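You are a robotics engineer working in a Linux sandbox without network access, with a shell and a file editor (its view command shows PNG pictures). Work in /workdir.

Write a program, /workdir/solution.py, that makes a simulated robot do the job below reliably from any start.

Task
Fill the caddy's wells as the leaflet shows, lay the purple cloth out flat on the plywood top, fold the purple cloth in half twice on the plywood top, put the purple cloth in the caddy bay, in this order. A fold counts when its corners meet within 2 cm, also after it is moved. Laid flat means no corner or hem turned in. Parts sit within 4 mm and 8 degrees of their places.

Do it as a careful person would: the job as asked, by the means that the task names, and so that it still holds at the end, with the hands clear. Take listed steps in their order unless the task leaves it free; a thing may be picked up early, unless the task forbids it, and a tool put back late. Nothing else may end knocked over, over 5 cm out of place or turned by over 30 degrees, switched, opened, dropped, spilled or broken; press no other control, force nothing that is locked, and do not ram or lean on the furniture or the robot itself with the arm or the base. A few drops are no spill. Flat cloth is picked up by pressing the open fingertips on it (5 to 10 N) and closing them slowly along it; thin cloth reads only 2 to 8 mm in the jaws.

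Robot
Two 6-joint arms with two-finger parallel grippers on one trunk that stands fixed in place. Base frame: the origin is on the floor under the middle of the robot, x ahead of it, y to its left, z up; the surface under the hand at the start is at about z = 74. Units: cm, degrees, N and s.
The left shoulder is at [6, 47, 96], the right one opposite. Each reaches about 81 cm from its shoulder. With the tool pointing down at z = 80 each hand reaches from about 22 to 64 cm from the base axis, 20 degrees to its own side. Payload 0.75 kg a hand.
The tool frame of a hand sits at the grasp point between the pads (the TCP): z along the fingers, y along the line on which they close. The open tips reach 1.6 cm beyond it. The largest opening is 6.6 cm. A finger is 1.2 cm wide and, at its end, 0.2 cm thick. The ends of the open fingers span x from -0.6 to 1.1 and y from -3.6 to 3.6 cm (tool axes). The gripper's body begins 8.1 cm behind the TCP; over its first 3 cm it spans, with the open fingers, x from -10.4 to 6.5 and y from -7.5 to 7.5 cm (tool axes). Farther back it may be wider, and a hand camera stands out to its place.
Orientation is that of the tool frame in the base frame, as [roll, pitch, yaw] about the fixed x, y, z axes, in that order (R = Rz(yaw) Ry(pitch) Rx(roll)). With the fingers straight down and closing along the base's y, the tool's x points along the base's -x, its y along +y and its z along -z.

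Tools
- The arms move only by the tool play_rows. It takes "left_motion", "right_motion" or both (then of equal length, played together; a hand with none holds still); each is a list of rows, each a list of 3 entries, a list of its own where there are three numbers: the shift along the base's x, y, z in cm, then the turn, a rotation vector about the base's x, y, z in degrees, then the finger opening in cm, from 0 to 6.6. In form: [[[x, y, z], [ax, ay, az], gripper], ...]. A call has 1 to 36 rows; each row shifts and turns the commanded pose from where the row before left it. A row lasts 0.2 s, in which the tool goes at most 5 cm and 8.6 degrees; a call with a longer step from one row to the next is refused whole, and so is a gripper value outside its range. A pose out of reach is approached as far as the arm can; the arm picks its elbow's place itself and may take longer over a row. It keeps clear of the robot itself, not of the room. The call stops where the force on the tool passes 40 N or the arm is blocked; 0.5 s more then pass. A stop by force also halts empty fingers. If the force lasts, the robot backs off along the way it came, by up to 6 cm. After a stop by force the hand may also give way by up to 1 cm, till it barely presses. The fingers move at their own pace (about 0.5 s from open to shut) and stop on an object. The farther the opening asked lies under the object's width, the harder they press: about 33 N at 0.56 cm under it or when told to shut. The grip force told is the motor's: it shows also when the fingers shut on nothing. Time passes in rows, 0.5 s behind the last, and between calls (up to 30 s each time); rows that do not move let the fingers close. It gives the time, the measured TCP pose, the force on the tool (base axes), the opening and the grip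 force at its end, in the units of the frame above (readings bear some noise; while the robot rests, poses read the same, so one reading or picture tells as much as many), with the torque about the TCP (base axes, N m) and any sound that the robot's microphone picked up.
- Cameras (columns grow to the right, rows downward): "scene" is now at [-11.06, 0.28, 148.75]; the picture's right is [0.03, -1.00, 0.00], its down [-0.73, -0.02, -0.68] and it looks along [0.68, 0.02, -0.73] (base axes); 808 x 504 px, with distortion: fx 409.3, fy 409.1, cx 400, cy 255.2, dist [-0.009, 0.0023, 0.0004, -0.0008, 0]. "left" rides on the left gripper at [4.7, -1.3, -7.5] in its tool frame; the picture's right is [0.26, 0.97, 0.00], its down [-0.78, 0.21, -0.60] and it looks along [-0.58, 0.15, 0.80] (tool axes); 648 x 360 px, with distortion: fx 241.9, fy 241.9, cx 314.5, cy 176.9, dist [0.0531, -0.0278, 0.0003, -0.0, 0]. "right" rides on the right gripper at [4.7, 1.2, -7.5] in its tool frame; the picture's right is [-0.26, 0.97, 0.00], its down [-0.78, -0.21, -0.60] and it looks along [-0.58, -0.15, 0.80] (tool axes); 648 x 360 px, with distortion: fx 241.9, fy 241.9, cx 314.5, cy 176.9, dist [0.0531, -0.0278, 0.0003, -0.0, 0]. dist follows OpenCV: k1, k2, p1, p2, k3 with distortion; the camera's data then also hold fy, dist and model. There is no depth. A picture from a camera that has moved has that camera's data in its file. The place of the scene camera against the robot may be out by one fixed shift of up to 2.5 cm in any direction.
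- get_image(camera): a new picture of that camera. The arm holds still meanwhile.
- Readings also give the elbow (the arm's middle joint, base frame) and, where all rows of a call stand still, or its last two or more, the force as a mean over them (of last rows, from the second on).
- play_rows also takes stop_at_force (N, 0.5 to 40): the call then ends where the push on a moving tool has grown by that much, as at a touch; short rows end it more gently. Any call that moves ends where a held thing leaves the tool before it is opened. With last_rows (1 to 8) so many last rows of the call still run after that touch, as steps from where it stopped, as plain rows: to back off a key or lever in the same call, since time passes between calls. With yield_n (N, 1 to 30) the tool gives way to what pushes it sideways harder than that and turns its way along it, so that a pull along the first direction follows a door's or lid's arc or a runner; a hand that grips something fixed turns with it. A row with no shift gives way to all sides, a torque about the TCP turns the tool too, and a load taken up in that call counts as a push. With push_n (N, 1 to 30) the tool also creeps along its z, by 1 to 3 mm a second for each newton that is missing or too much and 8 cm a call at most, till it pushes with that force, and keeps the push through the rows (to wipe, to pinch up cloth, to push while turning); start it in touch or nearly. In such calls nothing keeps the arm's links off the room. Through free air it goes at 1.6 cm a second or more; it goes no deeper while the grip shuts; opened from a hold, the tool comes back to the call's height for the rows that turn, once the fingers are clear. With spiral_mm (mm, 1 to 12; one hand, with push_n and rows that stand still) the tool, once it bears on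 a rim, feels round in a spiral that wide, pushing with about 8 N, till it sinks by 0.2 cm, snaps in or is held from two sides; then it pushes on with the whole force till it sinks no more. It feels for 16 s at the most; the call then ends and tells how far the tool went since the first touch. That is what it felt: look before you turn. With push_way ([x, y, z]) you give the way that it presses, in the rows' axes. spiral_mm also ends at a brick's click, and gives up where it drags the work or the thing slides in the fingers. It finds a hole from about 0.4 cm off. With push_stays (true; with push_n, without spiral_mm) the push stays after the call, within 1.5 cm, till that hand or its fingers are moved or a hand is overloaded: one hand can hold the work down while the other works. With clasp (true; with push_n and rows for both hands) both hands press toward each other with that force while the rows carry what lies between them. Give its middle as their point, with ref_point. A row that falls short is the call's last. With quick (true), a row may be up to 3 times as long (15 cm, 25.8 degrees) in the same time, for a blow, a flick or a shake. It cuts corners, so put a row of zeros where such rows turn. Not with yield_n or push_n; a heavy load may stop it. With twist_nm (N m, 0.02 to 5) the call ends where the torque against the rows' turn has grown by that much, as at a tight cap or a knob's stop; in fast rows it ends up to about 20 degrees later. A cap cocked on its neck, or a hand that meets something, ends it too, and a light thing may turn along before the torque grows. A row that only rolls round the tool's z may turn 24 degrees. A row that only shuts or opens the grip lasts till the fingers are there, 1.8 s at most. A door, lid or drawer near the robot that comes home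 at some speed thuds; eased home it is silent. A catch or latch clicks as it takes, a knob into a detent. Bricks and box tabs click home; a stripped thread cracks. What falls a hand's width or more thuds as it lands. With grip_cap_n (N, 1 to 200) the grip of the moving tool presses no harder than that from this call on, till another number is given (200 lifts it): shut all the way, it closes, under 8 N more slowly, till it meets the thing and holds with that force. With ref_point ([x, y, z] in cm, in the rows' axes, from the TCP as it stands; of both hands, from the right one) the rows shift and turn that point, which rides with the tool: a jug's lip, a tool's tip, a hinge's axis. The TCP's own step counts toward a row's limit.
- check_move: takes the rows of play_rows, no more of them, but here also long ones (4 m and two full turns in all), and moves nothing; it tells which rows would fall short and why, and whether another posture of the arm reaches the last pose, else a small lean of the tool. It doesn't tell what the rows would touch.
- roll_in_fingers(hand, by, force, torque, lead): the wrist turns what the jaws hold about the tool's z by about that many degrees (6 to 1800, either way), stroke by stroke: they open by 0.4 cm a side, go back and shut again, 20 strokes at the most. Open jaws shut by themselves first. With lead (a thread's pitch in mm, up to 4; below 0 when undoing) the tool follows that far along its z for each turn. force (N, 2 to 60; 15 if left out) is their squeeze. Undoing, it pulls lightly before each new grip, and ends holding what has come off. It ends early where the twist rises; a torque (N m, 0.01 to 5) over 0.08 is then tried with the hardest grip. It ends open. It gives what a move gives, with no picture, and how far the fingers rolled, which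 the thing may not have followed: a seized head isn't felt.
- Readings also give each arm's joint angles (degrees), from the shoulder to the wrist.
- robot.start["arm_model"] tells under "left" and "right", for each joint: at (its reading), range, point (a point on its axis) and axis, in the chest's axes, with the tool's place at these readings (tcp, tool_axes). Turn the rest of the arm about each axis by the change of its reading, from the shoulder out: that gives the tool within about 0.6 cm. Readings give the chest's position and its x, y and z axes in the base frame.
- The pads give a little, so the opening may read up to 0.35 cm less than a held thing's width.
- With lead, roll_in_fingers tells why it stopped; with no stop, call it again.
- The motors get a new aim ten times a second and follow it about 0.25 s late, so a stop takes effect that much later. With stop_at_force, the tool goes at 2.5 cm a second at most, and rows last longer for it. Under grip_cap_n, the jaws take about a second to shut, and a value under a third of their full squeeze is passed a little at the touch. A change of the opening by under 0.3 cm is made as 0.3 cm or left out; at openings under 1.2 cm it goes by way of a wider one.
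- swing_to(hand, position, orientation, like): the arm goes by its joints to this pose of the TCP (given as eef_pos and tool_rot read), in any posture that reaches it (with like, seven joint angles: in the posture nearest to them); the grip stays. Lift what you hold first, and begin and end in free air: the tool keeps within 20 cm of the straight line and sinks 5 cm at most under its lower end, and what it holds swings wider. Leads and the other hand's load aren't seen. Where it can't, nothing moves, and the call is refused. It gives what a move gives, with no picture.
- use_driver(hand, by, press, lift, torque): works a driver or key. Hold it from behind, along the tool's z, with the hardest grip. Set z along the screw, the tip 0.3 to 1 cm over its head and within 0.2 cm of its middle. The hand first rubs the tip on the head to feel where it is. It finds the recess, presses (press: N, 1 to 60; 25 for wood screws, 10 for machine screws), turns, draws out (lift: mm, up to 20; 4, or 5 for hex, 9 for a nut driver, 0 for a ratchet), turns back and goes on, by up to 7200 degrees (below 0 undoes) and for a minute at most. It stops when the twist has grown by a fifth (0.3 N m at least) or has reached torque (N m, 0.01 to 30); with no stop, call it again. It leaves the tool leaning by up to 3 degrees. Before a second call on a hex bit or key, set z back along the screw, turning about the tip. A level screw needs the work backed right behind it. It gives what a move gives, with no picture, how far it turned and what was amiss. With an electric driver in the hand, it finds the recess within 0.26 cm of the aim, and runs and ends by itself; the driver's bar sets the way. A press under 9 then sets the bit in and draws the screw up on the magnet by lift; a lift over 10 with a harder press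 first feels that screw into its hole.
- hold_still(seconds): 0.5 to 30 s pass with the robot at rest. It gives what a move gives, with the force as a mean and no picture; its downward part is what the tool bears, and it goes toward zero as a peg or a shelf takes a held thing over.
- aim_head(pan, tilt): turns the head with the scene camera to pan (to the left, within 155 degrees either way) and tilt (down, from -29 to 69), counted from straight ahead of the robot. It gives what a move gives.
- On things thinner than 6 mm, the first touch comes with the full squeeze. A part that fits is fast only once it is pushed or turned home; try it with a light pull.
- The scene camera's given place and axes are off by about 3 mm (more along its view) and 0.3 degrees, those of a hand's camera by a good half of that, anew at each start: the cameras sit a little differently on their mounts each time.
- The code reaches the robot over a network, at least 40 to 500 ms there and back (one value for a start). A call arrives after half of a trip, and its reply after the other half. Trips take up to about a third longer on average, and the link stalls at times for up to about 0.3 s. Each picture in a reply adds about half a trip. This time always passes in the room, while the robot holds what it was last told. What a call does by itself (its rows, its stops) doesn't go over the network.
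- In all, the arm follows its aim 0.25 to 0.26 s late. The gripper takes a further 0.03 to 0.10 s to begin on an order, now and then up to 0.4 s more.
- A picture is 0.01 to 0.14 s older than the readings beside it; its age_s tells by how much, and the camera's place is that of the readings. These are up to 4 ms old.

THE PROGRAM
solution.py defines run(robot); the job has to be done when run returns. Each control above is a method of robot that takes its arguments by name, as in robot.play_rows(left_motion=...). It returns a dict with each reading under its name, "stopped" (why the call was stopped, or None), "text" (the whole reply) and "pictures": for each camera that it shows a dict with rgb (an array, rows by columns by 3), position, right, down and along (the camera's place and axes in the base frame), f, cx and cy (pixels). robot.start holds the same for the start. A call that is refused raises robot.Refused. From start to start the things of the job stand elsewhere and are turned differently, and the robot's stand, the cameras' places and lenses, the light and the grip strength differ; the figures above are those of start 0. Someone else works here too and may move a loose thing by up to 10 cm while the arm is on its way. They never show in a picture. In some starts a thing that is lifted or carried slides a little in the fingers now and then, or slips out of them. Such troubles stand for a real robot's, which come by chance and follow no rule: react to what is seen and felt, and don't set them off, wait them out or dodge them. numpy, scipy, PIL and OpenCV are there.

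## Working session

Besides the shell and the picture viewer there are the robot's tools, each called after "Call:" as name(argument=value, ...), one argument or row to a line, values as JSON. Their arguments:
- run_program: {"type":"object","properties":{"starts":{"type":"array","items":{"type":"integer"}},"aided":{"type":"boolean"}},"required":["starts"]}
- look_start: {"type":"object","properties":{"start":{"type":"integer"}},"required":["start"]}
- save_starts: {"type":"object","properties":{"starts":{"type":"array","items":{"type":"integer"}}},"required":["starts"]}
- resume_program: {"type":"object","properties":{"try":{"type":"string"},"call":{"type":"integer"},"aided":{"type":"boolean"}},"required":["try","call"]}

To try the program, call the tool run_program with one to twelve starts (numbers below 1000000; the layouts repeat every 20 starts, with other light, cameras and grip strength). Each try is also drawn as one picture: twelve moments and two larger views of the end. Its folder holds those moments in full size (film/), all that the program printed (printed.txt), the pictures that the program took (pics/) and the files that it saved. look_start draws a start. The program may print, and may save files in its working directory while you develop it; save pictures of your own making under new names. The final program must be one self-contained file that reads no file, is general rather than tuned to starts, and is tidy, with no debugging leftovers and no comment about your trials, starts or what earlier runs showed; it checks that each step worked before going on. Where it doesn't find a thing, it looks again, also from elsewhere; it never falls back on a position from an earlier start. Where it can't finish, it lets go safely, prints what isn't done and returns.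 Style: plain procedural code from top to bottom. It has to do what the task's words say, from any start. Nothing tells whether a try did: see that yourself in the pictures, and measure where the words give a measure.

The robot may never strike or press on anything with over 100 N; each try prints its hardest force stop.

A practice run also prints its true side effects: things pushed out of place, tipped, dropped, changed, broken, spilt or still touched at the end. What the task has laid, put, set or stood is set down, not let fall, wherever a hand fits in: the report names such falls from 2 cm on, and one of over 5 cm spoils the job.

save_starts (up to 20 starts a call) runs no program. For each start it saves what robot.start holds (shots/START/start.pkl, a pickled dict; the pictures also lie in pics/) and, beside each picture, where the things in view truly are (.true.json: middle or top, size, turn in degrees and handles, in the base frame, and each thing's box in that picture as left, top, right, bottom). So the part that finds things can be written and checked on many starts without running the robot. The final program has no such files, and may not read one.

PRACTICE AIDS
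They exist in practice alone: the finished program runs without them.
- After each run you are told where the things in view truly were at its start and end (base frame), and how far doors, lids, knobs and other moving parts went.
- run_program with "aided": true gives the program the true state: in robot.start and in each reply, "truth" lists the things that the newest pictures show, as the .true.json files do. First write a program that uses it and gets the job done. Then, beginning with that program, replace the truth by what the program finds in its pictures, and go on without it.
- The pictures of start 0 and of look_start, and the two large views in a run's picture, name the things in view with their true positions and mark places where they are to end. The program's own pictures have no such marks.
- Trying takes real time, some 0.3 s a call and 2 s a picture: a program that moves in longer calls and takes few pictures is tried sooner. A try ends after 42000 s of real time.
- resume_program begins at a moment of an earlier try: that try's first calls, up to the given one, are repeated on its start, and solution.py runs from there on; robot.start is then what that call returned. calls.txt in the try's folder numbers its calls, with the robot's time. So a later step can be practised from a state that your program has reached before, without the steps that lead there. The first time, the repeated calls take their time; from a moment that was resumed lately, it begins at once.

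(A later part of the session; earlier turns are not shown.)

```bash
cd /workdir && cat src/motion.py src/calib.py
```

```text
# ------------------------------------------------------------------ moving

HANDS = ("left", "right")
PARK = {"left": np.array([28.0, 58.0, 106.0]), "right": np.array([28.0, -62.0, 106.0])}
FULL_OPEN, LONGEST_REACH = 6.6, 59.6
TIP = np.array([0.65, 0.0, 1.55])


def take_readings(job, reply):
    for hand in HANDS:
        pos, rot = reading(reply, hand)
        job[hand].update(read=(pos, rot), q=inverse(hand, pos, rot), opening=reply[hand + "_opening"],
                         force=np.array(reply[hand + "_contact_force"], float))
    job["time"] = reply["t"]


def new_job(robot):
    job = {"robot": robot, "table": 74.0, "light": {}, "loose": {}, "seated": set(), "leaflet": None}
    for hand in HANDS:
        pos, rot = reading(robot.start, hand)
        cam = camera_of(robot.start["pictures"][hand])
        job[hand] = {"grip": FULL_OPEN, "errors": np.zeros(len(ERROR_SPREAD)), "sightings": [],
                     "mount": (rot.T @ (cam["pos"] - pos), cam["axes"] @ rot)}
    take_readings(job, robot.start)
    for hand in HANDS:
        forget_command(job, hand)
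    return job


def tool_pose(job, hand):
    return true_pose(hand, job[hand]["errors"], job[hand]["q"])


def aimed_pose(job, hand):
    return true_pose(hand, job[hand]["errors"], inverse(hand, *job[hand]["aim"]))


def joints_at(job, hand, pos, rot):
    return joints_for(hand, job[hand]["errors"], np.asarray(pos, float), rot)


def joint_lead(q, slack):
    """How far beyond q the joints must be told to go, against their load and their friction; slack is the way each last turned."""
    dip, roll, bend = np.radians([q[1] + q[2] - 90, q[3], q[4]])
    on_elbow = 1.2 * np.cos(dip) + 0.23 * (np.cos(dip) * np.cos(bend) - np.sin(dip) * np.sin(bend) * np.cos(roll))
    on_shoulder = 0.68 * math.sin(math.radians(q[1] + ELBOW_OFFSET)) + on_elbow / 3
    return slack * [0.12, 0.12 + 0.72 * abs(on_shoulder), 0.32, 0.1, 0.15, 0.15] - [0, 1.3 * on_shoulder, 0.39 * on_elbow, 0, 0, 0]


def forget_command(job, hand):
    """Take the arm to be told to stay where it is, as it is after a stop."""
    arm, slack = job[hand], np.array([0.0, 1, 1, 0, 0, 0])
    arm.update(aim=arm["read"], slack=slack, lead=joint_lead(arm["q"], slack))


def led_rows(arm, hand, rows, moving):
    """The rows to send so that the arm follows the given ones, each with the arm's state after it.

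    A move gets one more row in front, which takes up the joints' friction."""
    aims = [arm["aim"]]
    for shift, turn, _ in rows:
        aims.append((aims[-1][0] + shift, rot_vec(turn) @ aims[-1][1]))
    joints = np.array([inverse(hand, *aim) for aim in aims])
    steps = [(k + 1, joints[k + 1] - joints[k], row[2]) for k, row in enumerate(rows)]
    slack, lead = arm["slack"], arm["lead"]
    command = forward(hand, joints[0] + lead)
    sent = []
    for k, turning, grip in [(0, *steps[0][1:])] * moving + steps:
        slack = np.clip(slack + turning / 0.05, -1, 1)
        lacking = (joint_lead(joints[k], slack) - lead) * moving
        for share in (1.0, 0.6, 0.3, 0.0):
            pos, rot = forward(hand, joints[k] + lead + share * lacking)
            shift, turn = pos - command[0], vec_rot(rot @ command[1].T)
            excess = max(np.linalg.norm(shift) / 4.97, np.linalg.norm(turn) / 8.55, 1.0)
            if excess == 1.0:
                break
        lead, command = lead + share * lacking, (pos, rot)
        sent.append(([(shift / excess).round(4).tolist(), (turn / excess).round(4).tolist(), float(grip)],
                     {"aim": aims[k], "slack": slack, "lead": lead, "grip": grip}))
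    return sent


def play_together(job, motions, **options):
    """Play rows on one or both hands and keep track of where they are aimed. Gives why it stopped early, or None."""
    moving = any(np.any(shift) or np.any(turn) for rows in motions.values() for shift, turn, _ in rows)
    sent = {hand: led_rows(job[hand], hand, rows, moving) for hand, rows in motions.items()}
    for first in range(0, len(next(iter(sent.values()))), 36):
        chunks = {hand: steps[first:first + 36] for hand, steps in sent.items()}
        reply = job["robot"].play_rows(**options, **{hand + "_motion": [row for row, _ in steps] for hand, steps in chunks.items()})
        take_readings(job, reply)
        job["text"] = reply["text"]  # DEV
        stopped = reply["stopped"] or ("out of reach" if "out of reach" in reply["text"] else None)
        for hand, steps in chunks.items():
            arm = job[hand]
            arm.update(steps[-1][1])
            if "push_n" in options:
                arm["aim"] = (at_height(arm["aim"][0], arm["read"][0][2]), arm["aim"][1])
            if stopped or np.linalg.norm(arm["aim"][0] - arm["read"][0]) > 6.0:
                if not stopped: note("ASTRAY", hand, arm["aim"][0], arm["read"][0])  # DEV
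                forget_command(job, hand)
        if stopped:
            note("STOPPED", list(motions), stopped[:90], [(tool_pose(job, h)[0].round(1), job[h]["force"]) for h in motions])
            return stopped
    return None


def play(job, hand, rows, **options):
    return play_together(job, {hand: rows}, **options)


def still_rows(grip, count):
    return [(np.zeros(3), np.zeros(3), grip)] * count


def leg_poses(hand, start_q, goal_q, count):
    """Poses along a straight line of the TCP, the tool turning as the joints would, kept within the arm's reach."""
    start, goal = forward(hand, start_q)[0], forward(hand, goal_q)[0]
    poses = []
    for share in np.arange(1, count + 1) / count:
        rot = forward(hand, start_q + (goal_q - start_q) * share)[1]
        pos = start + (goal - start) * share
        wrist = pos - rot[:, 2] * HAND_LENGTH - SHOULDER[hand]
        poses.append((pos - unit(wrist) * max(0.0, np.linalg.norm(wrist) - LONGEST_REACH), rot))
    return poses


def leg_rows(hand, aim, goal_q, count, grip):
    poses = [aim] + leg_poses(hand, inverse(hand, *aim), goal_q, count)
    return [(b[0] - a[0], vec_rot(b[1] @ a[1].T), grip) for a, b in zip(poses, poses[1:])], poses[-1]


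def move_together(job, paths, grips=None, step=4.0, turn=7.5, rest=0, **options):
    """Take one or both tools through lists of true poses, leg by leg, with at most step cm and turn degrees a row."""
    grips = {hand: job[hand]["grip"] for hand in paths} | (grips or {})
    aims = {hand: job[hand]["aim"] for hand in paths}
    motions = {hand: [] for hand in paths}
    for goals in zip(*paths.values()):
        joints = {hand: joints_at(job, hand, *goal) for hand, goal in zip(paths, goals)}
        count = 1
        while True:
            legs = {hand: leg_rows(hand, aims[hand], joints[hand], count, grips[hand]) for hand in paths}
            excess = max(max(np.linalg.norm(shift) / step, np.linalg.norm(swing) / turn)
                         for rows, _ in legs.values() for shift, swing, _ in rows)
            if excess <= 1.0 or count > 200:
                break
            count = max(count + 1, int(count * excess))
        for hand, (rows, aim) in legs.items():
            motions[hand] += rows
            aims[hand] = aim
    return play_together(job, {hand: rows + still_rows(grips[hand], rest) for hand, rows in motions.items()}, **options)


def move(job, hand, poses, grip=None, **options):
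    return move_together(job, {hand: poses}, None if grip is None else {hand: grip}, **options)


def set_grip(job, hand, grip, rows=2, **options):
    return play(job, hand, still_rows(grip, rows), **options)


def resync(job, hands, gain=1.0):
    """Count further moves from where the resting hands have got to, which takes out their lag."""
    for hand in hands:
        (pos, rot), (read_pos, read_rot) = job[hand]["aim"], job[hand]["read"]
        job[hand]["aim"] = (pos + gain * (read_pos - pos), rot_vec(gain * vec_rot(read_rot @ rot.T)) @ rot)


def arrive(job, poses, tolerance, tries=3, **options):
    """Bring the hands to these poses, correcting until they are within tolerance of them in the level."""
    for _ in range(tries):
        stopped = move_together(job, {hand: [pose] for hand, pose in poses.items()}, rest=2, **options)
        miss = max(np.linalg.norm((tool_pose(job, hand)[0] - pose[0])[:2]) for hand, pose in poses.items())
        note("arrive", [(tool_pose(job, hand)[0] - pose[0]).round(2).tolist() for hand, pose in poses.items()])
        resync(job, poses, 0.8)
        if miss < tolerance or stopped:
            break
    return miss


def raised(pose, height):
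    return pose[0] + height * UP, pose[1]


def backed(pose, distance):
    return pose[0] - distance * pose[1][:, 2], pose[1]


def run_up(job, hand, pose, onward):
    """A pose short of this one, from which every joint arrives turning the way that it will go on."""
    q = joints_at(job, hand, *pose)
    way = joints_at(job, hand, *onward) - q
    return true_pose(hand, job[hand]["errors"], q - np.where(way > -0.05, 1, -1) * np.maximum(np.abs(way), 0.4))


def withdraw(job, hand, poses, step=2.5):
    """Take the hand out into free air, and make sure that it has got there."""
    move(job, hand, poses, step=step, rest=2)
    short = np.linalg.norm(aimed_pose(job, hand)[0] - tool_pose(job, hand)[0])
    note("withdrawn", tool_pose(job, hand)[0] - aimed_pose(job, hand)[0])
    resync(job, [hand])
    if short > 0.6:
        move(job, hand, poses[-1:], rest=1)


def joint_path(job, hand, start, goal):
    """Poses from start to goal along which every joint turns evenly."""
    first, last = joints_at(job, hand, *start), joints_at(job, hand, *goal)
    probes = [forward(hand, first + (last - first) * share) for share in np.linspace(0, 1, 9)]
    count = max(max(np.linalg.norm(b[0] - a[0]) / 4.2, np.linalg.norm(vec_rot(b[1] @ a[1].T)) / 7.6)
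                for a, b in zip(probes, probes[1:])) * 8
    shares = np.linspace(0, 1, int(count) + 2)[1:]
    return [true_pose(hand, job[hand]["errors"], first + (last - first) * share) for share in shares]


def path_clearance(job, poses, points, without=None):
    placed = np.array([pos + points @ rot.T for pos, rot in poses])
    return np.minimum(clearance(job, placed, without), ground_clearance(job, placed)).min(1)


def path_margin(job, poses, points, without):
    """By how much a path keeps its distance from things: 2 cm, or less near its ends if they lie nearer."""
    poses = poses[:1] + [pose for a, b in zip(poses, poses[1:]) for pose in (((a[0] + b[0]) / 2, a[1]), b)]
    room = path_clearance(job, poses, points, without)
    places = np.array([pos for pos, _ in poses])
    wanted = [room[end] + 0.15 * np.linalg.norm(places - places[end], axis=1) for end in (0, -1)]
    return np.min(room + 0.15 - np.minimum(np.minimum(*wanted), 2.0))


def cross_to(job, hand, goal, grip=None, load=None, rest=0):
    """Take the hand to goal through free air, round or over what is in the way; load is a held part and its pose."""
    points = hand_points(job[hand]["opening"] if load else FULL_OPEN)
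    if load:
        points = np.vstack([points] + [load[1] + piece_corners(piece) @ load[2].T for piece in PARTS[load[0]]])
    start = aimed_pose(job, hand)
    halfway = true_pose(hand, job[hand]["errors"], (joints_at(job, hand, *start) + joints_at(job, hand, *goal)) / 2)
    best = (-np.inf,)
    for back, up, ends in ((0, 0, 0), (0, 2, 0), (0, 3, 2), (5, 3, 0), (4, 8, 4), (10, 4, 0), (10, 10, 7), (16, 8, 3)):
        middle = (np.maximum(halfway[0] + [-back, 0, up], [24, -np.inf, 0]), halfway[1])
        stops = [start] + [raised(start, ends)] * (ends > 0) + [middle] * (up > 0) + [raised(goal, ends)] * (ends > 0) + [goal]
        poses = [pose for a, b in zip(stops, stops[1:]) for pose in joint_path(job, hand, a, b)]
        margin = path_margin(job, [start] + poses, points, load and load[0]) - 0.01 * (back + up + ends)
        best = max(best, (margin, poses), key=lambda choice: choice[0])
        if margin > -0.05:
            break
    if up: note("cross", hand, back, up, best[0])  # DEV
    return move(job, hand, best[1], grip, step=4.8, turn=8.3, rest=rest)


def park(job, hand):
    pose = aimed_pose(job, hand)
    if pose[0][2] < job["table"] + 12:
        move(job, hand, [backed(pose, 3), raised(backed(pose, 6), job["table"] + 8 - pose[0][2])])
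    cross_to(job, hand, (PARK[hand], tool_rot(0)))


def hand_look(job, hand):
    """A new picture from the hand's camera, placed by what is known of the arm's errors."""
    arm = job[hand]
    cam = camera_of(job["robot"].get_image(camera=hand)["pictures"][hand])
    rot = cam["axes"].T @ arm["mount"][1]
    pos = cam["pos"] - rot @ arm["mount"][0]
    arm.update(read=(pos, rot), q=inverse(hand, pos, rot))
    cam.update(hidden=finger_mask(cam, pos, rot, arm["opening"]), q=arm["q"], hand=hand, light=job["light"].get(hand))
    return placed_camera(job, cam)


def placed_camera(job, cam):
    arm = job[cam["hand"]]
    pos, axes = true_camera(cam["hand"], arm["errors"], cam["q"], arm["mount"])
    return dict(cam, pos=pos, axes=axes)


def scene_look(job):
    cam = camera_of(job["robot"].get_image(camera="scene")["pictures"]["scene"])
    return dict(moved(cam, job["scene_error"]), light=job["light"].get("scene"))


def viewing_pose(job, hand, target, distance, rot):
    """The tool pose at which the hand's camera sees target clear of the fingers."""
    eye = job[hand]["mount"][0]
    return np.asarray(target, float) - rot @ (unit([-0.3, -0.08 * eye[1], 0.95]) * distance + eye), rot


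# ------------------------------------------ fitting the arms to the caddy

# Views of the caddy for an arm: turn from the line shoulder-caddy, tilt of the tool, distance of the camera.
CALIBRATION_VIEWS = [(0, 12, 29), (-65, 8, 26), (-35, 32, 23), (0, 40, 31), (35, 32, 23), (65, 8, 26)]


def find_caddy(job):
    """Find the caddy, the top and the leaflet in the scene picture, trying other head poses if need be."""
    for pan, tilt in ((0, 49), (-12, 45), (12, 54), (0, 40)):
        take_readings(job, job["robot"].aim_head(pan=pan, tilt=tilt))
        job["scene_error"] = np.zeros(6)
        cam = scene_look(job)
        fitted, caddy, _, count, share = fit_caddy(cam, search_caddy(cam, job["table"]),
                                                   [0.01, 0.01, 1.5, 0.3, 0.3, 0.01, 3, 3, 5], (4, 3, 2, 2))
        note("caddy", caddy["pos"], caddy["yaw"], count, share)
        if count > 120 and share > 0.6:
            job["caddy"] = caddy
            job["scene_error"] = np.r_[fitted["pos"] - cam["pos"], vec_rot(fitted["axes"].T @ cam["axes"])]
            job["light"]["scene"] = fitted["light"] = light_of(fitted, beside_caddy(job))
            if fitted["light"] and find_top(job, fitted):
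                return True
    return False


def add_sighting(job, cam, settled):
    """Fit the hand's camera to the caddy it sees, and the arm's errors to all such fits."""
    arm = job[cam["hand"]]
    spread = [0.6] * 3 + [1.5] * 3 if settled else [1.8] * 3 + [4.0] * 3
    start = coarse_turn(cam, job["caddy"], 3.0 if settled else 10.5)
    fitted, _, information, count, share = fit_caddy(cam, job["caddy"], spread + [1e-3] * 3, start=start)
    if count < 150 or share < 0.65:
        note("no sighting", count, share)
        return False
    doubt = 0.3 * np.linalg.inv(information + 1e-3 * np.eye(6)) + np.diag([0.02] * 3 + [0.05] * 3) ** 2
    sightings = arm["sightings"] + [(cam["q"], fitted["pos"], fitted["axes"], np.linalg.cholesky(np.linalg.inv(doubt)).T)]
    errors, misses = fit_errors(cam["hand"], arm["errors"], arm["mount"], sightings)
    note("sighting", count, share, "shift", fitted["pos"] - cam["pos"], "misses", misses.round(1))
    if misses.max() > 7:
        return False
    arm.update(errors=errors, sightings=sightings)
    return True


def calibration_pose(job, hand, swing, tilt, distance):
    """The reachable pose, high over the parts, that is nearest to the wanted view of the caddy."""
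    target = caddy_point(job["caddy"], 6, 0, CADDY_HEIGHT)
    toward = heading(target - SHOULDER[hand])
    best = (np.inf, None)
    for share in (1.0, 0.8, 0.6, 0.4):
        for more_tilt in (0, 7, 14, 21, 28):
            for farther in (0, 3, 6, 10, 15):
                pos, rot = viewing_pose(job, hand, target, distance + farther,
                                        tool_rot(toward + swing * share, tilt + more_tilt))
                cost = 30 * (1 - share) + 0.5 * more_tilt + farther
                if (cost < best[0] and pos[2] > job["table"] + 18 and 23 < pos[0] < target[0] + 7
                        and joint_margin(joints_at(job, hand, pos, rot)) > 3):
                    best = (cost, (pos, rot))
    return best[1]


def calibrate(job, hand):
    """Look at the caddy from several sides to learn where the hand truly is."""
    lights = []
    for view in CALIBRATION_VIEWS:
        pose = calibration_pose(job, hand, *view)
        if pose is not None:
            cross_to(job, hand, pose, FULL_OPEN, rest=2)
            cam = hand_look(job, hand)
            add_sighting(job, cam, len(job[hand]["sightings"]) >= 3)
            lights.append(light_of(placed_camera(job, cam), beside_caddy(job)))
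    lights = [light for light in lights if light]
    if lights:
        job["light"][hand] = (np.median([light[0] for light in lights], 0), np.median([light[1] for light in lights]))
    return len(job[hand]["sightings"]) >= 3 and bool(lights)
```

```bash
cd /workdir && cat src/fill.py
```

```text
# -------------------------------------------------------- filling the wells

LEAFLET_STEPS = (("tin", "blue", "green"), ("red", "teal"), ("white", "orange"))
SURVEY_VIEWS = (((30.0, -22.0, 106.0), -20), ((30.0, -55.0, 106.0), 25))
PART_GRIP, WELL_DEPTH = 32, CADDY_HEIGHT - BAY_FLOOR
NUDGES = np.array([(0, 0), (0, 0), (0.22, 0), (-0.22, 0), (0, 0.2), (0, -0.2)])


def survey(job):
    """Look over the top with the right hand and the head, and find the caddy and all parts that are not seated."""
    cams = []
    for pos, azimuth in SURVEY_VIEWS:
        cross_to(job, "right", (np.array(pos), tool_rot(azimuth, 4)), FULL_OPEN, rest=1)
        cams.append(hand_look(job, "right"))
    cams.append(scene_look(job))
    track_caddy(job, cams[-1])
    search_parts(job, cams, [name for name in PARTS if name not in job["seated"]])
    for name, pose in list(job["loose"].items()):
        if np.linalg.norm((pose[0] - well_pose(job, name)[0])[:2]) < 2.5 and not check_well(job, name):
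            job["loose"][name] = pose
    note("survey", {name: part_error(job, name, *pose) for name, pose in job["loose"].items()})  # DEV


def with_parts_hidden(job, cam, caddy, load=None):
    """The camera with what the parts cover marked as hidden, if the caddy stands there."""
    hidden = cam["hidden"].copy() if "hidden" in cam else np.zeros(cam["rgb"].shape[:2], np.uint8)
    held = {load[0]: load_pose(job, load)} if load else {}
    for name, pose in (part_poses(dict(job, caddy=caddy)) | held).items():
        blot_part(hidden, cam, name, *pose, 4 if "hand" in cam else 1)
    return dict(cam, hidden=hidden)


def track_caddy(job, cam):
    """Follow the caddy in a scene picture, wherever it has been pushed to. Gives whether it was seen."""
    def fit_from(caddy):
        return fit_caddy(with_parts_hidden(job, cam, caddy), caddy, [1e-3] * 6 + [1, 1, 3], (3, 2, 2))

    _, caddy, _, count, share = fit_from(job["caddy"])
    if share < 0.7 or count < 80:
        starts = (job["caddy"], nudged_caddy(cam, job["caddy"], 2.4, 1.3), search_caddy(cam, job["table"]))
        _, caddy, _, count, share = max(map(fit_from, starts), key=lambda fit: fit[3] * fit[4])
    note("track caddy", caddy["pos"] - job["caddy"]["pos"], caddy["yaw"], count, share)
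    seen = count >= 80 and share > 0.55
    if seen and (np.linalg.norm(caddy["pos"] - job["caddy"]["pos"]) > 0.5 or abs(caddy["yaw"] - job["caddy"]["yaw"]) > 1.5):
        job["caddy"] = caddy
    return seen


def sight_caddy(job, cam, load=None):
    """Follow the caddy in a hand's picture. Gives the camera as it stands against the caddy, or None if that isn't seen."""
    def fit_from(caddy):
        return fit_caddy(with_parts_hidden(job, cam, caddy, load), caddy, [0.15] * 2 + [0.25] + [0.35] * 3 + [0.4, 0.4, 1.0])

    starts = (job["caddy"], nudged_caddy(with_parts_hidden(job, cam, job["caddy"], load), job["caddy"], 1.4, 2.2))
    fits = [fit_from(start) for start in starts]
    fitted, caddy, _, count, share = fits[int(fits[1][3] * fits[1][4] > 1.15 * fits[0][3] * fits[0][4])]
    note("sight", [(f[3], round(f[4], 2)) for f in fits], "caddy moved", caddy["pos"] - job["caddy"]["pos"], caddy["yaw"], "cam", fitted["pos"] - cam["pos"])
    if count < 35 or share < 0.55:
        return None
    job["caddy"] = caddy
    return fitted


def in_view(cam, name, pos, rot):
    """Whether most of a part at this pose would show in the picture."""
    corners = pos + np.vstack([piece_corners(piece) for piece in PARTS[name]]) @ rot.T
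    return np.mean(visible(cam, project(cam, corners)) & ((corners - cam["pos"]) @ cam["axes"][2] > 4)) > 0.85


def neighbours_in_place(job, cam, name):
    """Check the loose parts round this one against the picture; False if one of them is not where it was."""
    for other, pose in list(job["loose"].items()):
        near = other != name and np.linalg.norm(pose[0] - job["loose"][name][0]) < 16
        if near and in_view(behind_others(job, cam, other, pose[0]), other, *pose):
            found = refine_part(job, cam, other, *pose, 1.2)
            if found is None and colour_shares(colour_classes(cam), cam, other, *pose)[1] < 0.5:
                return False
            job["loose"][other] = found or pose
    return True


def look_down_at(job, pos, tilts):
    """The right hand's picture of a part that stands at pos, taken from over all parts at the first of these tilts that is in reach."""
    tools = [tool_rot(heading(pos - SHOULDER["right"]) + swing, tilt) for tilt in tilts for swing in (0, -25, 25)]
    views = [viewing_pose(job, "right", pos + 5 * UP, distance, tool) for distance in (21, 24) for tool in tools]
    cross_to(job, "right", max(views, key=lambda view: min(0, joint_margin(joints_at(job, "right", *view)))
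                               + min(0, view[0][2] - job["table"] - CARRY_HEIGHT - 2) + min(0, view[0][0] - 24)), FULL_OPEN, rest=1)
    return hand_look(job, "right")


def checked_plan(job, name):
    """A plan for the part, or None; if the hand is to come too low to see how the part is turned, it looks from above first."""
    plan, pose = plan_transfer(job, name), job["loose"][name]
    if plan and part_symmetry(name) and grasp_pose(pose, plan["grasp"])[1][2, 2] > -0.75:
        pose = refine_part(job, look_down_at(job, pose[0], (10, 20, 30)), name, *pose, 1.8)
        if pose is None:
            return None
        job["loose"][name] = pose
        plan = plan_transfer(job, name)
    return plan


def approach_part(job, name):
    """Plan a grasp and bring the open hand just short of it, checking the part's place on the way. Gives the plan."""
    for _ in range(3):
        plan = checked_plan(job, name)
        if plan is None:
            return None
        before = job["loose"][name]
        tool = grasp_pose(before, plan["grasp"])
        hover = hover_distance(job, tool, tool[0][2] - 1.6)
        cross_to(job, "right", backed(tool, hover), FULL_OPEN, rest=1)
        cam = hand_look(job, "right")
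        pose = refine_part(job, cam, name, *before, 1.8)
        if pose is None or not neighbours_in_place(job, cam, name):
            return None
        job["loose"][name] = pose
        if np.linalg.norm(pose[0] - before[0]) < 1.0 and np.linalg.norm(vec_rot(pose[1] @ before[1].T)) < 10:
            break
    plan["width"] = grasp_width(name, plan["grasp"][0], plan["grasp"][2])
    opening = min(plan["width"] + 2 * PICK_SLACK, FULL_OPEN)
    tool = grasp_pose(pose, plan["grasp"])
    short = next((d for d in np.arange(1.0, hover, 0.5)
                  if part_distance(name, *pose, backed(tool, d)[0] + tool[1] @ TIP) > 0.8), hover)
    for _ in range(3):
        arrive(job, {"right": backed(tool, short)}, 0.3, 2, grips={"right": opening}, step=3.0)
        pose = refine_part(job, hand_look(job, "right"), name, *pose, 0.7)
        if pose is None:
            withdraw(job, "right", [backed(tool, hover)])
            return None
        job["loose"][name] = pose
        tool = grasp_pose(pose, plan["grasp"])
        if np.linalg.norm((tool_pose(job, "right")[0] - backed(tool, short)[0]) @ tool[1][:, :2]) < 0.35:
            break
    note("approached", name, part_error(job, name, *pose))  # DEV
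    return plan


def take_part(job, name, plan):
    """Close the fingers on the part and lift it. Gives the load: the part's name and its pose in the tool's axes."""
    pose = job["loose"][name]
    tool = grasp_pose(pose, plan["grasp"])
    stopped = move(job, "right", [tool], step=1.3, rest=2)
    pos, rot = tool_pose(job, "right")
    note("at grasp", (pos - tool[0]) @ tool[1], job["right"]["force"])
    if not stopped and np.linalg.norm(pos - tool[0]) > 0.35:
        resync(job, ["right"], 0.7)
        move(job, "right", [tool], rest=2)
        pos, rot = tool_pose(job, "right")
        note("at grasp", (pos - tool[0]) @ tool[1], job["right"]["force"])
    if not stopped and np.linalg.norm(pos - tool[0]) < 0.9:
        set_grip(job, "right", 0.0, 2, grip_cap_n=PART_GRIP)
        note("closed", job["right"]["opening"], plan["width"])
        if -0.6 < job["right"]["opening"] - plan["width"] < 0.35:
            held = grasp_pose((np.zeros(3), np.eye(3)), plan["grasp"])
            load = (name, -held[1].T @ held[0] + (tool[0] - pos) @ rot * [1, 0, 1], held[1].T)
            del job["loose"][name]
            withdraw(job, "right", [raised(tool, 3), raised(tool, CARRY_HEIGHT)], step=3.0)
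            return load
        set_grip(job, "right", min(plan["width"] + 2 * PICK_SLACK, FULL_OPEN))
    withdraw(job, "right", [backed(tool, hover_distance(job, tool, tool[0][2] - 1.6))])
    return None


def carrying_pose(load, pose):
    """The tool's pose at which the load has this pose."""
    rot = pose[1] @ load[2].T
    return pose[0] - rot @ load[1], rot


def load_pose(job, load):
    pos, rot = tool_pose(job, "right")
    return pos + rot @ load[1], rot @ load[2]


def measure_load(job, cam, load, knocked=False):
    """The load's pose in the fingers. It is taken to have slid, or swung after a knock, only where the picture clearly says so."""
    name, foot, axes = load
    pos, rot = tool_pose(job, "right")
    ahead = unit(np.cross([0, 1, 0], axes[:, 2]))
    frame = np.stack([ahead, np.cross(axes[:, 2], ahead), axes[:, 2]], 1)
    own = dict(cam, pos=((cam["pos"] - pos) @ rot - foot) @ frame, axes=cam["axes"] @ rot @ frame)
    pivot = float((PAD - foot) @ axes[:, 2])
    spin = 3.0 if part_symmetry(name) and pivot > PARTS[name][0][2] and axes[2, 2] < -0.9 else 0.3

    def fit_from(slide, swing, doubt):
        spread = [0.13 * doubt, 0.1, 0.18 * doubt, 0.2, 5.0 if swing else 0.25, spin]
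        return fit_part(own, name, np.zeros(3), frame.T @ axes, spread, (7, 4, 3, 2), pivot, [0, 0, slide, 0, swing, 0])

    fit = fit_from(0, 0, 1)
    if fit[3] < 0.75:
        other = max((fit_from(slide, swing, 2.5) for slide in (-1.3, -0.9, -0.5, 0, 0.5) for swing in (0, -12, -5, 5, 12)[:1 + 4 * knocked]),
                    key=lambda found: found[3] - 0.006 * np.linalg.norm(vec_rot(found[1] @ axes.T @ frame)))
        note("load slipped?", fit[2:], other[2:], other[0], vec_rot(other[1] @ axes.T @ frame))
        fit = other if other[3] > max(fit[3] + 0.16, 0.6) and other[2] > fit[2] else fit
    note("load", name, fit[0], vec_rot(fit[1] @ axes.T @ frame), fit[2:], part_error(job, name, pos + rot @ (foot + frame @ fit[0]), rot @ frame @ fit[1]))
    return (name, foot + frame @ fit[0], frame @ fit[1]) if fit[2] >= 20 and fit[3] > 0.45 else load


def blended(old, new, apart):
    """The mean of two sightings of a pose, or the new one if they are too far apart to be of the same."""
    if np.linalg.norm((new[0] - old[0])[:2]) > apart or abs(new[0][2] - old[0][2]) > 2 * apart:
        return new
    return (old[0] + new[0]) / 2, rot_vec(vec_rot(new[1] @ old[1].T) / 2) @ old[1]


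def still_held(job, plan):
    return abs(job["right"]["opening"] - plan["width"]) < 0.7


def well_in_view(job, cam, load, plan):
    """The pose that the load is to have in its well, as the arm has to aim for it; None if the caddy isn't seen."""
    fitted = sight_caddy(job, cam, load)
    if fitted is None:
        return None
    pos, rot = well_pose(job, load[0])
    turn = cam["axes"].T @ fitted["axes"]
    rim = cam["pos"] + turn @ (pos + WELL_DEPTH * UP - fitted["pos"])
    return rim - WELL_DEPTH * UP, rot_z(heading(turn @ rot[:, 0]) + plan["turn"])


def carry_to(job, load, goal):
    """Carry the load high up to where the camera has goal in view."""
    above = raised(carrying_pose(load, goal), CARRY_HEIGHT + job["table"] - goal[0][2])
    back = above[1][:, 2] * [1, 1, 0] / above[1][2, 2] * CARRY_HEIGHT
    views = [(above[0] + share * back, above[1]) for share in (1.0, 0.7, 0.4, 0.0)]
    cross_to(job, "right", max(views, key=lambda view: min(0, joint_margin(joints_at(job, "right", *view)))), load=load, rest=2)
    resync(job, ["right"])


def sink(job, poses):
    """Lower the hand through these poses. Gives by how much it has stayed above the last."""
    move(job, "right", poses, step=0.7, rest=2)
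    return tool_pose(job, "right")[0][2] - poses[-1][0][2]


def insert_part(job, load, plan, goal):
    """Bring the load over its well, line it up by the camera and lower it in, feeling round for the well if it is stopped.

    Gives whether it is in, and the load."""
    def tool_at(height):
        return carrying_pose(load, (goal[0] + aside + height * UP, goal[1]))

    across = unit(carrying_pose(load, goal)[1][:, 1] * [1, 1, 0])
    inward = unit((SHOULDER["right"] - goal[0]) * [1, 1, 0])
    aside, misses = 0.05 * inward, 0
    way = [tool_at(CARRY_HEIGHT - BAY_FLOOR)]
    for _ in range(len(NUDGES) + 3):
        entry = tool_at(WELL_DEPTH + 1.0)
        move(job, "right", way + [run_up(job, "right", entry, raised(entry, -2))], step=3.0)
        move(job, "right", [entry], step=1.1, rest=2)
        if not still_held(job, plan):
            break
        cam = hand_look(job, "right")
        resync(job, ["right"])
        load = (load[0], *blended(load[1:], measure_load(job, cam, load, misses > 0)[1:], 0.15))
        goal = blended(goal, well_in_view(job, cam, load, plan) or goal, 0.25)
        pos, rot = load_pose(job, load)
        miss, skew = pos - goal[0] - aside - WELL_DEPTH * UP, vec_rot(rot @ goal[1].T)
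        note("entry", miss, skew, "true", well_error(job, load[0]))
        way = []
        if np.linalg.norm(miss[:2]) > 0.35 or miss[2] < 0.45 or np.linalg.norm(skew[:3 if part_symmetry(load[0]) else 2]) > 2:
            continue
        above = sink(job, [tool_at(WELL_DEPTH + 0.35), tool_at(WELL_DEPTH - 0.75)])
        note("in by 0.8?", above, job["right"]["force"], "true", well_error(job, load[0]))
        if 0.2 < above < 0.5:
            above = sink(job, [tool_at(WELL_DEPTH - 1.3)]) - 0.3
            note("in by 1.3?", above, job["right"]["force"], "true", well_error(job, load[0]))
        if above < 0.45 and still_held(job, plan):
            above = sink(job, [tool_at(0.1)])
            note("down?", above, job["right"]["force"], "true", well_error(job, load[0]))
            if above < 1.2:
                return True, load
        way, misses = [tool_at(WELL_DEPTH + 1.6)], misses + 1
        if misses == len(NUDGES):
            break
        aside = 0.05 * inward + NUDGES[misses] @ np.array([np.cross(UP, across), across])
    withdraw(job, "right", [tool_at(CARRY_HEIGHT - BAY_FLOOR)])
    return False, load


def set_down(job, load, goal):
    """Set the load down on the top or in the bay."""
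    tool = carrying_pose(load, goal)
    move(job, "right", [raised(tool, CARRY_HEIGHT + job["table"] - goal[0][2]), raised(tool, 2.0)], step=3.0, rest=2)
    resync(job, ["right"])
    sink(job, [raised(carrying_pose(measure_load(job, hand_look(job, "right"), load), goal), -0.25)])


def release_part(job, plan):
    """Open the fingers a little and draw back along them."""
    set_grip(job, "right", min(plan["width"] + 2 * PLACE_SLACK, FULL_OPEN))
    tool = aimed_pose(job, "right")
    hover = hover_distance(job, tool, tool[0][2] - 1.6)
    withdraw(job, "right", [backed(tool, 0.3 * hover), backed(tool, hover)])


def is_seated(job, cam, name):
    """Whether the picture shows the part upright and down in its well."""
    fitted = sight_caddy(job, cam) or cam
    pos, rot = well_pose(job, name)
    cam = behind_others(job, dict(cam, pos=fitted["pos"], axes=fitted["axes"]), name, pos)
    count, share = fit_part(cam, name, pos, rot, [0.15, 0.15, 0.25, 1, 1, 1], (5, 3, 2), 1.5, above=pos[2] + WELL_DEPTH + 0.4)[2:]
    note("seated?", name, count, share, "true", well_error(job, name))
    return count >= 15 and share > 0.62


def check_well(job, name):
    """Look at a part's well from close by, and count the part as seated if it is."""
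    job["loose"].pop(name, None)
    job["seated"].add(name)
    if not is_seated(job, look_down_at(job, well_pose(job, name)[0], (25, 35, 45)), name):
        job["seated"].discard(name)
    return name in job["seated"]


def transfer_part(job, name):
    """One go at a part: into its well, or to the bay for a better grasp. False if things were not as expected."""
    plan = approach_part(job, name)
    origin = job["loose"].get(name)
    load = plan and take_part(job, name, plan)
    if not load:
        return False
    goal = None
    for _ in range(2 if plan["spot"] is None else 0):
        pos, rot = well_pose(job, name)
        carry_to(job, load, (pos, rot @ rot_z(plan["turn"])))
        if not still_held(job, plan):
            break
        cam = hand_look(job, "right")
        load = measure_load(job, cam, load)
        goal = well_in_view(job, cam, load, plan)
        if goal is None and track_caddy(job, scene_look(job)) and np.linalg.norm(well_pose(job, name)[0] - pos) < 0.5:
            goal = (pos, rot @ rot_z(plan["turn"]))
        if goal:
            break
    inserted, load = insert_part(job, load, plan, goal) if goal else (False, load)
    if inserted:
        job["seated"].add(name)
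        release_part(job, plan)
        return is_seated(job, hand_look(job, "right"), name) or check_well(job, name)
    goal = origin if plan["spot"] is None else (plan["spot"], rot_z(plan["turn"]))
    if still_held(job, plan):
        carry_to(job, load, goal)
    if not still_held(job, plan):
        set_grip(job, "right", FULL_OPEN)
        return False
    set_down(job, measure_load(job, hand_look(job, "right"), load, plan["spot"] is None), goal)
    release_part(job, plan)
    job["loose"][name] = goal
    return True


def fill_wells(job):
    """Put the parts into their wells in the leaflet's order."""
    survey(job)
    for name in [name for step in LEAFLET_STEPS for name in step]:
        for _ in range(5):
            if name in job["seated"]:
                break
            if job["time"] > DEV_LIMIT: return False  # DEV
            if name not in job["loose"] or not transfer_part(job, name):
                survey(job)
    return len(job["seated"]) == len(PARTS)
```

```bash
cd /workdir && cat src/items.py src/grasp.py
```

```text
# --------------------------------------------------------------- the parts

# Each part is a stack of pieces: (diameter or two side lengths, foot, top, radius of the edges).
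PARTS = {"tin": [((5.6,), 0.0, 3.75, 0.17), ((5.62,), 3.75, 4.8, 0.05)],
         "blue": [((4.48,), 0.0, 9.2, 0.2), ((4.18,), 9.2, 11.2, 0.14)],
         "green": [((3.8, 3.8), 0.0, 7.25, 0.4), ((2.1,), 7.25, 9.2, 0.08)],
         "red": [((2.6, 5.0), 0.0, 7.82, 0.38), ((2.1,), 7.82, 9.8, 0.1)],
         "teal": [((3.39,), 0.0, 8.0, 0.22), ((2.1,), 8.0, 10.0, 0.12)],
         "orange": [((2.48,), 0.0, 4.8, 0.2), ((2.1,), 4.8, 6.8, 0.08)],
         "white": [((4.2, 2.2), 0.0, 5.8, 0.33)]}


def piece_distance(piece, local):
    """Signed distance from points, in the part's own axes, to one piece of it."""
    size, foot, top, _ = piece
    rise = np.abs(local[..., 2] - (foot + top) / 2) - (top - foot) / 2
    if len(size) == 1:
        gaps = np.stack([np.hypot(local[..., 0], local[..., 1]) - size[0] / 2, rise], -1)
    else:
        gaps = np.stack([np.abs(local[..., 0]) - size[0] / 2, np.abs(local[..., 1]) - size[1] / 2, rise], -1)
    return np.linalg.norm(np.maximum(gaps, 0), axis=-1) + np.minimum(gaps.max(-1), 0)


def piece_corners(piece):
    size, foot, top, _ = piece
    if len(size) == 1:
        ring = [direction(turn) * size[0] / 2 for turn in range(0, 360, 20)]
    else:
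        ring = [(a * size[0] / 2, b * size[1] / 2) for a in (-1, 1) for b in (-1, 1)]
    return np.array([at_height(point, z) for point in ring for z in (foot, top)])


def piece_outline(piece, eye, step):
    """The outline of one piece, and its top rim if that is sharp, as seen from eye, with outward normals."""
    size, foot, top, radius = piece
    core = np.array(size) - 2 * radius
    low, high = foot + radius, top - radius
    found = []
    for z, way in ((low, -1), (high, 1)):
        rim = rim_edges((0, 0), core, z, step)
        side_seen = np.sum((eye - rim[:, :3]) * rim[:, 6:9], 1) > 0
        rim[:, 8] = way
        found.append(rim[side_seen != (way * (eye[2] - z) > 0)])
    if radius < 0.06 and eye[2] > high:
        found.append(rim[side_seen] * [1, 1, 1, 1, 1, 1, 1, 1, -1])
    if len(size) == 1:
        spread = math.degrees(math.acos(min(1.0, core[0] / 2 / max(math.hypot(eye[0], eye[1]), 1e-6))))
        posts = [direction(heading(eye) + side * spread) * core[0] / 2 for side in (-1, 1) if spread > 0]
    else:
        posts = [np.array([a, b]) * core / 2 for a in (-1, 1) for b in (-1, 1)
                 if (a * eye[0] > core[0] / 2) != (b * eye[1] > core[1] / 2)]
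    found += [line_edges(at_height(post, low), at_height(post, high), at_height(unit(post), 0), step) for post in posts]
    edges = np.vstack(found)
    normal = np.cross(edges[:, 3:6], eye - edges[:, :3])
    normal *= (np.sign(np.sum(normal * edges[:, 6:9], 1)) / np.linalg.norm(normal, axis=1))[:, None]
    return np.hstack([edges[:, :3] + radius * normal, edges[:, 3:6], normal])


def part_outline(name, pos, rot, eye, step=0.25):
    """The visible outlines of a part's pieces, in the base frame."""
    eye = rot.T @ (eye - pos)
    pieces = PARTS[name]
    found = []
    for piece in pieces:
        edges = piece_outline(piece, eye, step)
        way = eye - edges[:, :3]
        way /= np.linalg.norm(way, axis=1, keepdims=True)
        sight = edges[:, None, :3] + way[:, None] * np.arange(0.1, 9, 0.3)[:, None]
        for other in pieces:
            if other is not piece:
                keep = piece_distance(other, sight).min(1) > -0.02
                edges, sight = edges[keep], sight[keep]
        found.append(edges)
    edges = np.vstack(found).reshape(-1, 3, 3) @ rot.T
    edges[:, 0] += pos
    return edges.reshape(-1, 9)


def blot_part(mask, cam, name, pos, rot, grow=0):
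    for piece in PARTS[name]:
        blot(mask, cam, pos + piece_corners(piece) @ rot.T, grow)


def fit_part(cam, name, pos, rot, spread, reaches=(6, 4, 2.5, 2), pivot=0.0, start=None, above=-np.inf):
    """Lay a part's outline on the picture by a shift and a turn about its axis' point at height pivot.

    Outline points below the height above are left out. Gives its pose, the number of outline points that agree and their share."""
    colours = cv2.GaussianBlur(cam["rgb"].astype(np.float32), (0, 0), 0.6)
    prior = np.diag(1 / np.asarray(spread, float) ** 2)

    def placed(c):
        turned = rot_vec(c[3:]) @ rot
        return pos + c[:3] + (rot - turned)[:, 2] * pivot, turned

    change = np.zeros(6) if start is None else np.array(start, float)
    for reach in reaches:
        now_pos, now_rot = placed(change)
        edges = part_outline(name, now_pos, now_rot, cam["pos"])
        pixels, normals = edge_pixels(cam, edges)
        use = visible(cam, pixels) & (edges[:, 2] > above) & ((edges[:, :3] - cam["pos"]) @ cam["axes"][2] > 1.5)
        if use.sum() < 12:
            return pos, rot, 0, 0.0
        steps, values = profiles(colours, pixels[use], normals[use], reach)
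        offset, height = best_peak(steps, np.linalg.norm(values[:, 4:] - values[:, :-4], axis=2))
        contrast = height / (np.linalg.norm(values, axis=2).mean(1) + 20)
        weights = np.clip((contrast - 0.04) / 0.15, 0, 1) * 0.5
        local = (edges[use, :3] - now_pos) @ now_rot

        def pixels_of(c):
            trial_pos, trial_rot = placed(c)
            return project(cam, trial_pos + local @ trial_rot.T)

        change, _, miss = solve_edges(pixels_of, change, pixels[use] + normals[use] * offset[:, None],
                                      normals[use], weights, prior, np.zeros(6), 0.5 * reach)
    agree = (np.abs(miss) < 1.0) & (contrast > 0.08)
    fit_part.last = (edges[use], pixels[use] + normals[use] * offset[:, None], normals[use], weights, miss)  # DEV
    return *placed(change), int(agree.sum()), float(agree.mean())


# --------------------------------------------------------- planning a grasp

PAD = np.array([0.45, 0.0, 0.5])
AZIMUTHS, TILTS = range(0, 360, 15), (-16, -8, 0, 8, 16, 24, 32, 39, 46, 53, 60)
CARRY_HEIGHT, PICK_SLACK, PLACE_SLACK, REGRASP_COST = 13.4, 0.9, 0.6, 4.0


def grasp_heights(name):
    """Heights over the part's foot at which the pads may hold it: low, high on the body, on the cap."""
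    body, length = PARTS[name][0][2], PARTS[name][-1][2]
    low = max(CADDY_HEIGHT - BAY_FLOOR + 1.45, length - 4.8)
    cap = length - (0.3 if part_symmetry(name) else 0.55)
    return [low] + [body - 1.0] * (body - 1.0 > low + 0.5) + [cap] * (cap > body or length < 5)


def grasp_width(name, height, azimuth):
    """The part's width between the pads; None where they would not meet its faces squarely."""
    size = next(piece[0] for piece in PARTS[name] if height < piece[2])
    return size[0] if len(size) == 1 else None if azimuth % 90 else size[azimuth % 180 == 0]


def grasp_pose(pose, grasp):
    """The tool's pose for a grasp (height, tilt, azimuth) of a part that has this pose."""
    rot = pose[1] @ tool_rot(grasp[2], grasp[1])
    return pose[0] + pose[1][:, 2] * grasp[0] - rot @ PAD, rot


def hover_distance(job, pose, lowest):
    """How far the tool has to draw back along its axis for a thing at the height lowest to clear the parts."""
    return min(20.0, (job["table"] + CARRY_HEIGHT - lowest) / max(-pose[1][2, 2], 0.3))


def grasp_costs(job, name, pose, slack, any_turn=False):
    """What each grasp of the part costs at this pose, by height, tilt and azimuth; inf where it can't be done."""
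    heights = grasp_heights(name)
    costs = np.full((len(heights), len(TILTS), len(AZIMUTHS)), np.inf)
    for index in np.ndindex(costs.shape):
        grasp = (heights[index[0]], TILTS[index[1]], AZIMUTHS[index[2]])
        width = grasp_width(name, grasp[0], 90 if any_turn else grasp[2])
        tool = grasp_pose(pose, grasp)
        if width is None or tool[1][2, 2] > -0.45:
            continue
        q = joints_at(job, "right", *tool)
        margin = joint_margin(q)
        if margin < -2.5:
            continue
        hover = hover_distance(job, tool, tool[0][2] - 1.6)
        points = hand_points(min(width + 2 * slack, FULL_OPEN)) @ tool[1].T
        path = np.array([backed(tool, share * hover)[0] for share in (0, 0.15, 0.33, 0.6, 1)] + [tool[0] + h * UP for h in (3, 7, 12)])
        ground = ground_clearance(job, tool[0] + points)
        own = ground if any_turn else part_distance(name, *pose, path[:3, None] + points).min(0)
        fingers, body = np.split(np.minimum(ground, own), [-len(BODY_POINTS)])
        if min(fingers.min(), body.min() - 0.3) < 0.05:
            continue
        around = clearance(job, path[:, None] + points, name).min()
        above = min(joint_margin(joints_at(job, "right", *high)) for high in (backed(tool, hover), raised(tool, CARRY_HEIGHT)))
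        posture = 0.02 * abs(grasp[1]) + 0.006 * abs(q[5]) + 0.5 * max(0, 4 - margin) + 0.25 * max(0, -above)
        swing = 4 * (1 - pose[1][2, 2]) * max(0, abs(grasp[0] - 0.47 * PARTS[name][-1][2]) - 1.3)
        costs[index] = (posture + swing + 10 * max(0, 0.3 - fingers.min()) + 3 * max(0, 1.3 - body.min())
                        + 8 * max(0, 1.2 - around) ** 2 + 100 * max(0, 0.15 - around))
    return costs


def seating_costs(job, name):
    """The grasp costs at the part's well, with a liking for low grasps, a good view of the foot and a squared part."""
    costs = grasp_costs(job, name, well_pose(job, name), PLACE_SLACK) + 0.05 * np.maximum(0, 14 - np.array(TILTS))[:, None]
    for row, height in zip(costs, grasp_heights(name)):
        row += 0.4 * height + 5.0 * (part_symmetry(name) > 0 and height > PARTS[name][0][2])
    return costs


def cheapest(name, costs):
    index = np.unravel_index(np.argmin(costs), costs.shape)
    return float(costs[index]), (grasp_heights(name)[index[0]], TILTS[index[1]], AZIMUTHS[index[2]])


def cheapest_transfer(name, here, there):
    """The best grasp that suits both places, and by how much the part ends up turned about its axis."""
    return min((*cheapest(name, here + np.roll(there, -turn // 15, 2)), turn) for turn in range(0, 360, part_symmetry(name) or 15))


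def plan_transfer(job, name):
    """How to take a part and where to: into its well, or to the bay for a better grasp. None if there is no way."""
    pick, seat = grasp_costs(job, name, job["loose"][name], PICK_SLACK), seating_costs(job, name)
    cost, grasp, turn = cheapest_transfer(name, pick, seat)
    plan = {"cost": cost, "grasp": grasp, "turn": turn, "spot": None}
    for spot in ((-5.5, 0.0), (-3.0, 3.5), (-8.0, -3.5)):
        pose = (caddy_point(job["caddy"], *spot, BAY_FLOOR), np.eye(3))
        if plan["cost"] <= pick.min() + seat.min() + REGRASP_COST + 1.0:
            break
        if clearance(job, pose[0][None] + UP, name)[0] < 3.9:
            continue
        stop = grasp_costs(job, name, pose, PICK_SLACK, any_turn=True)
        for turn in AZIMUTHS:
            there = np.roll(stop, -turn // 15, 2)
            cost, grasp = cheapest(name, pick + there)
            cost += REGRASP_COST + cheapest_transfer(name, there, seat)[0]
            if cost < plan["cost"]:
                plan = {"cost": cost, "grasp": grasp, "turn": turn, "spot": pose[0]}
    note("plan", name, plan, "least", pick.min(), seat.min())
    return plan if plan["cost"] < 130 else None
```

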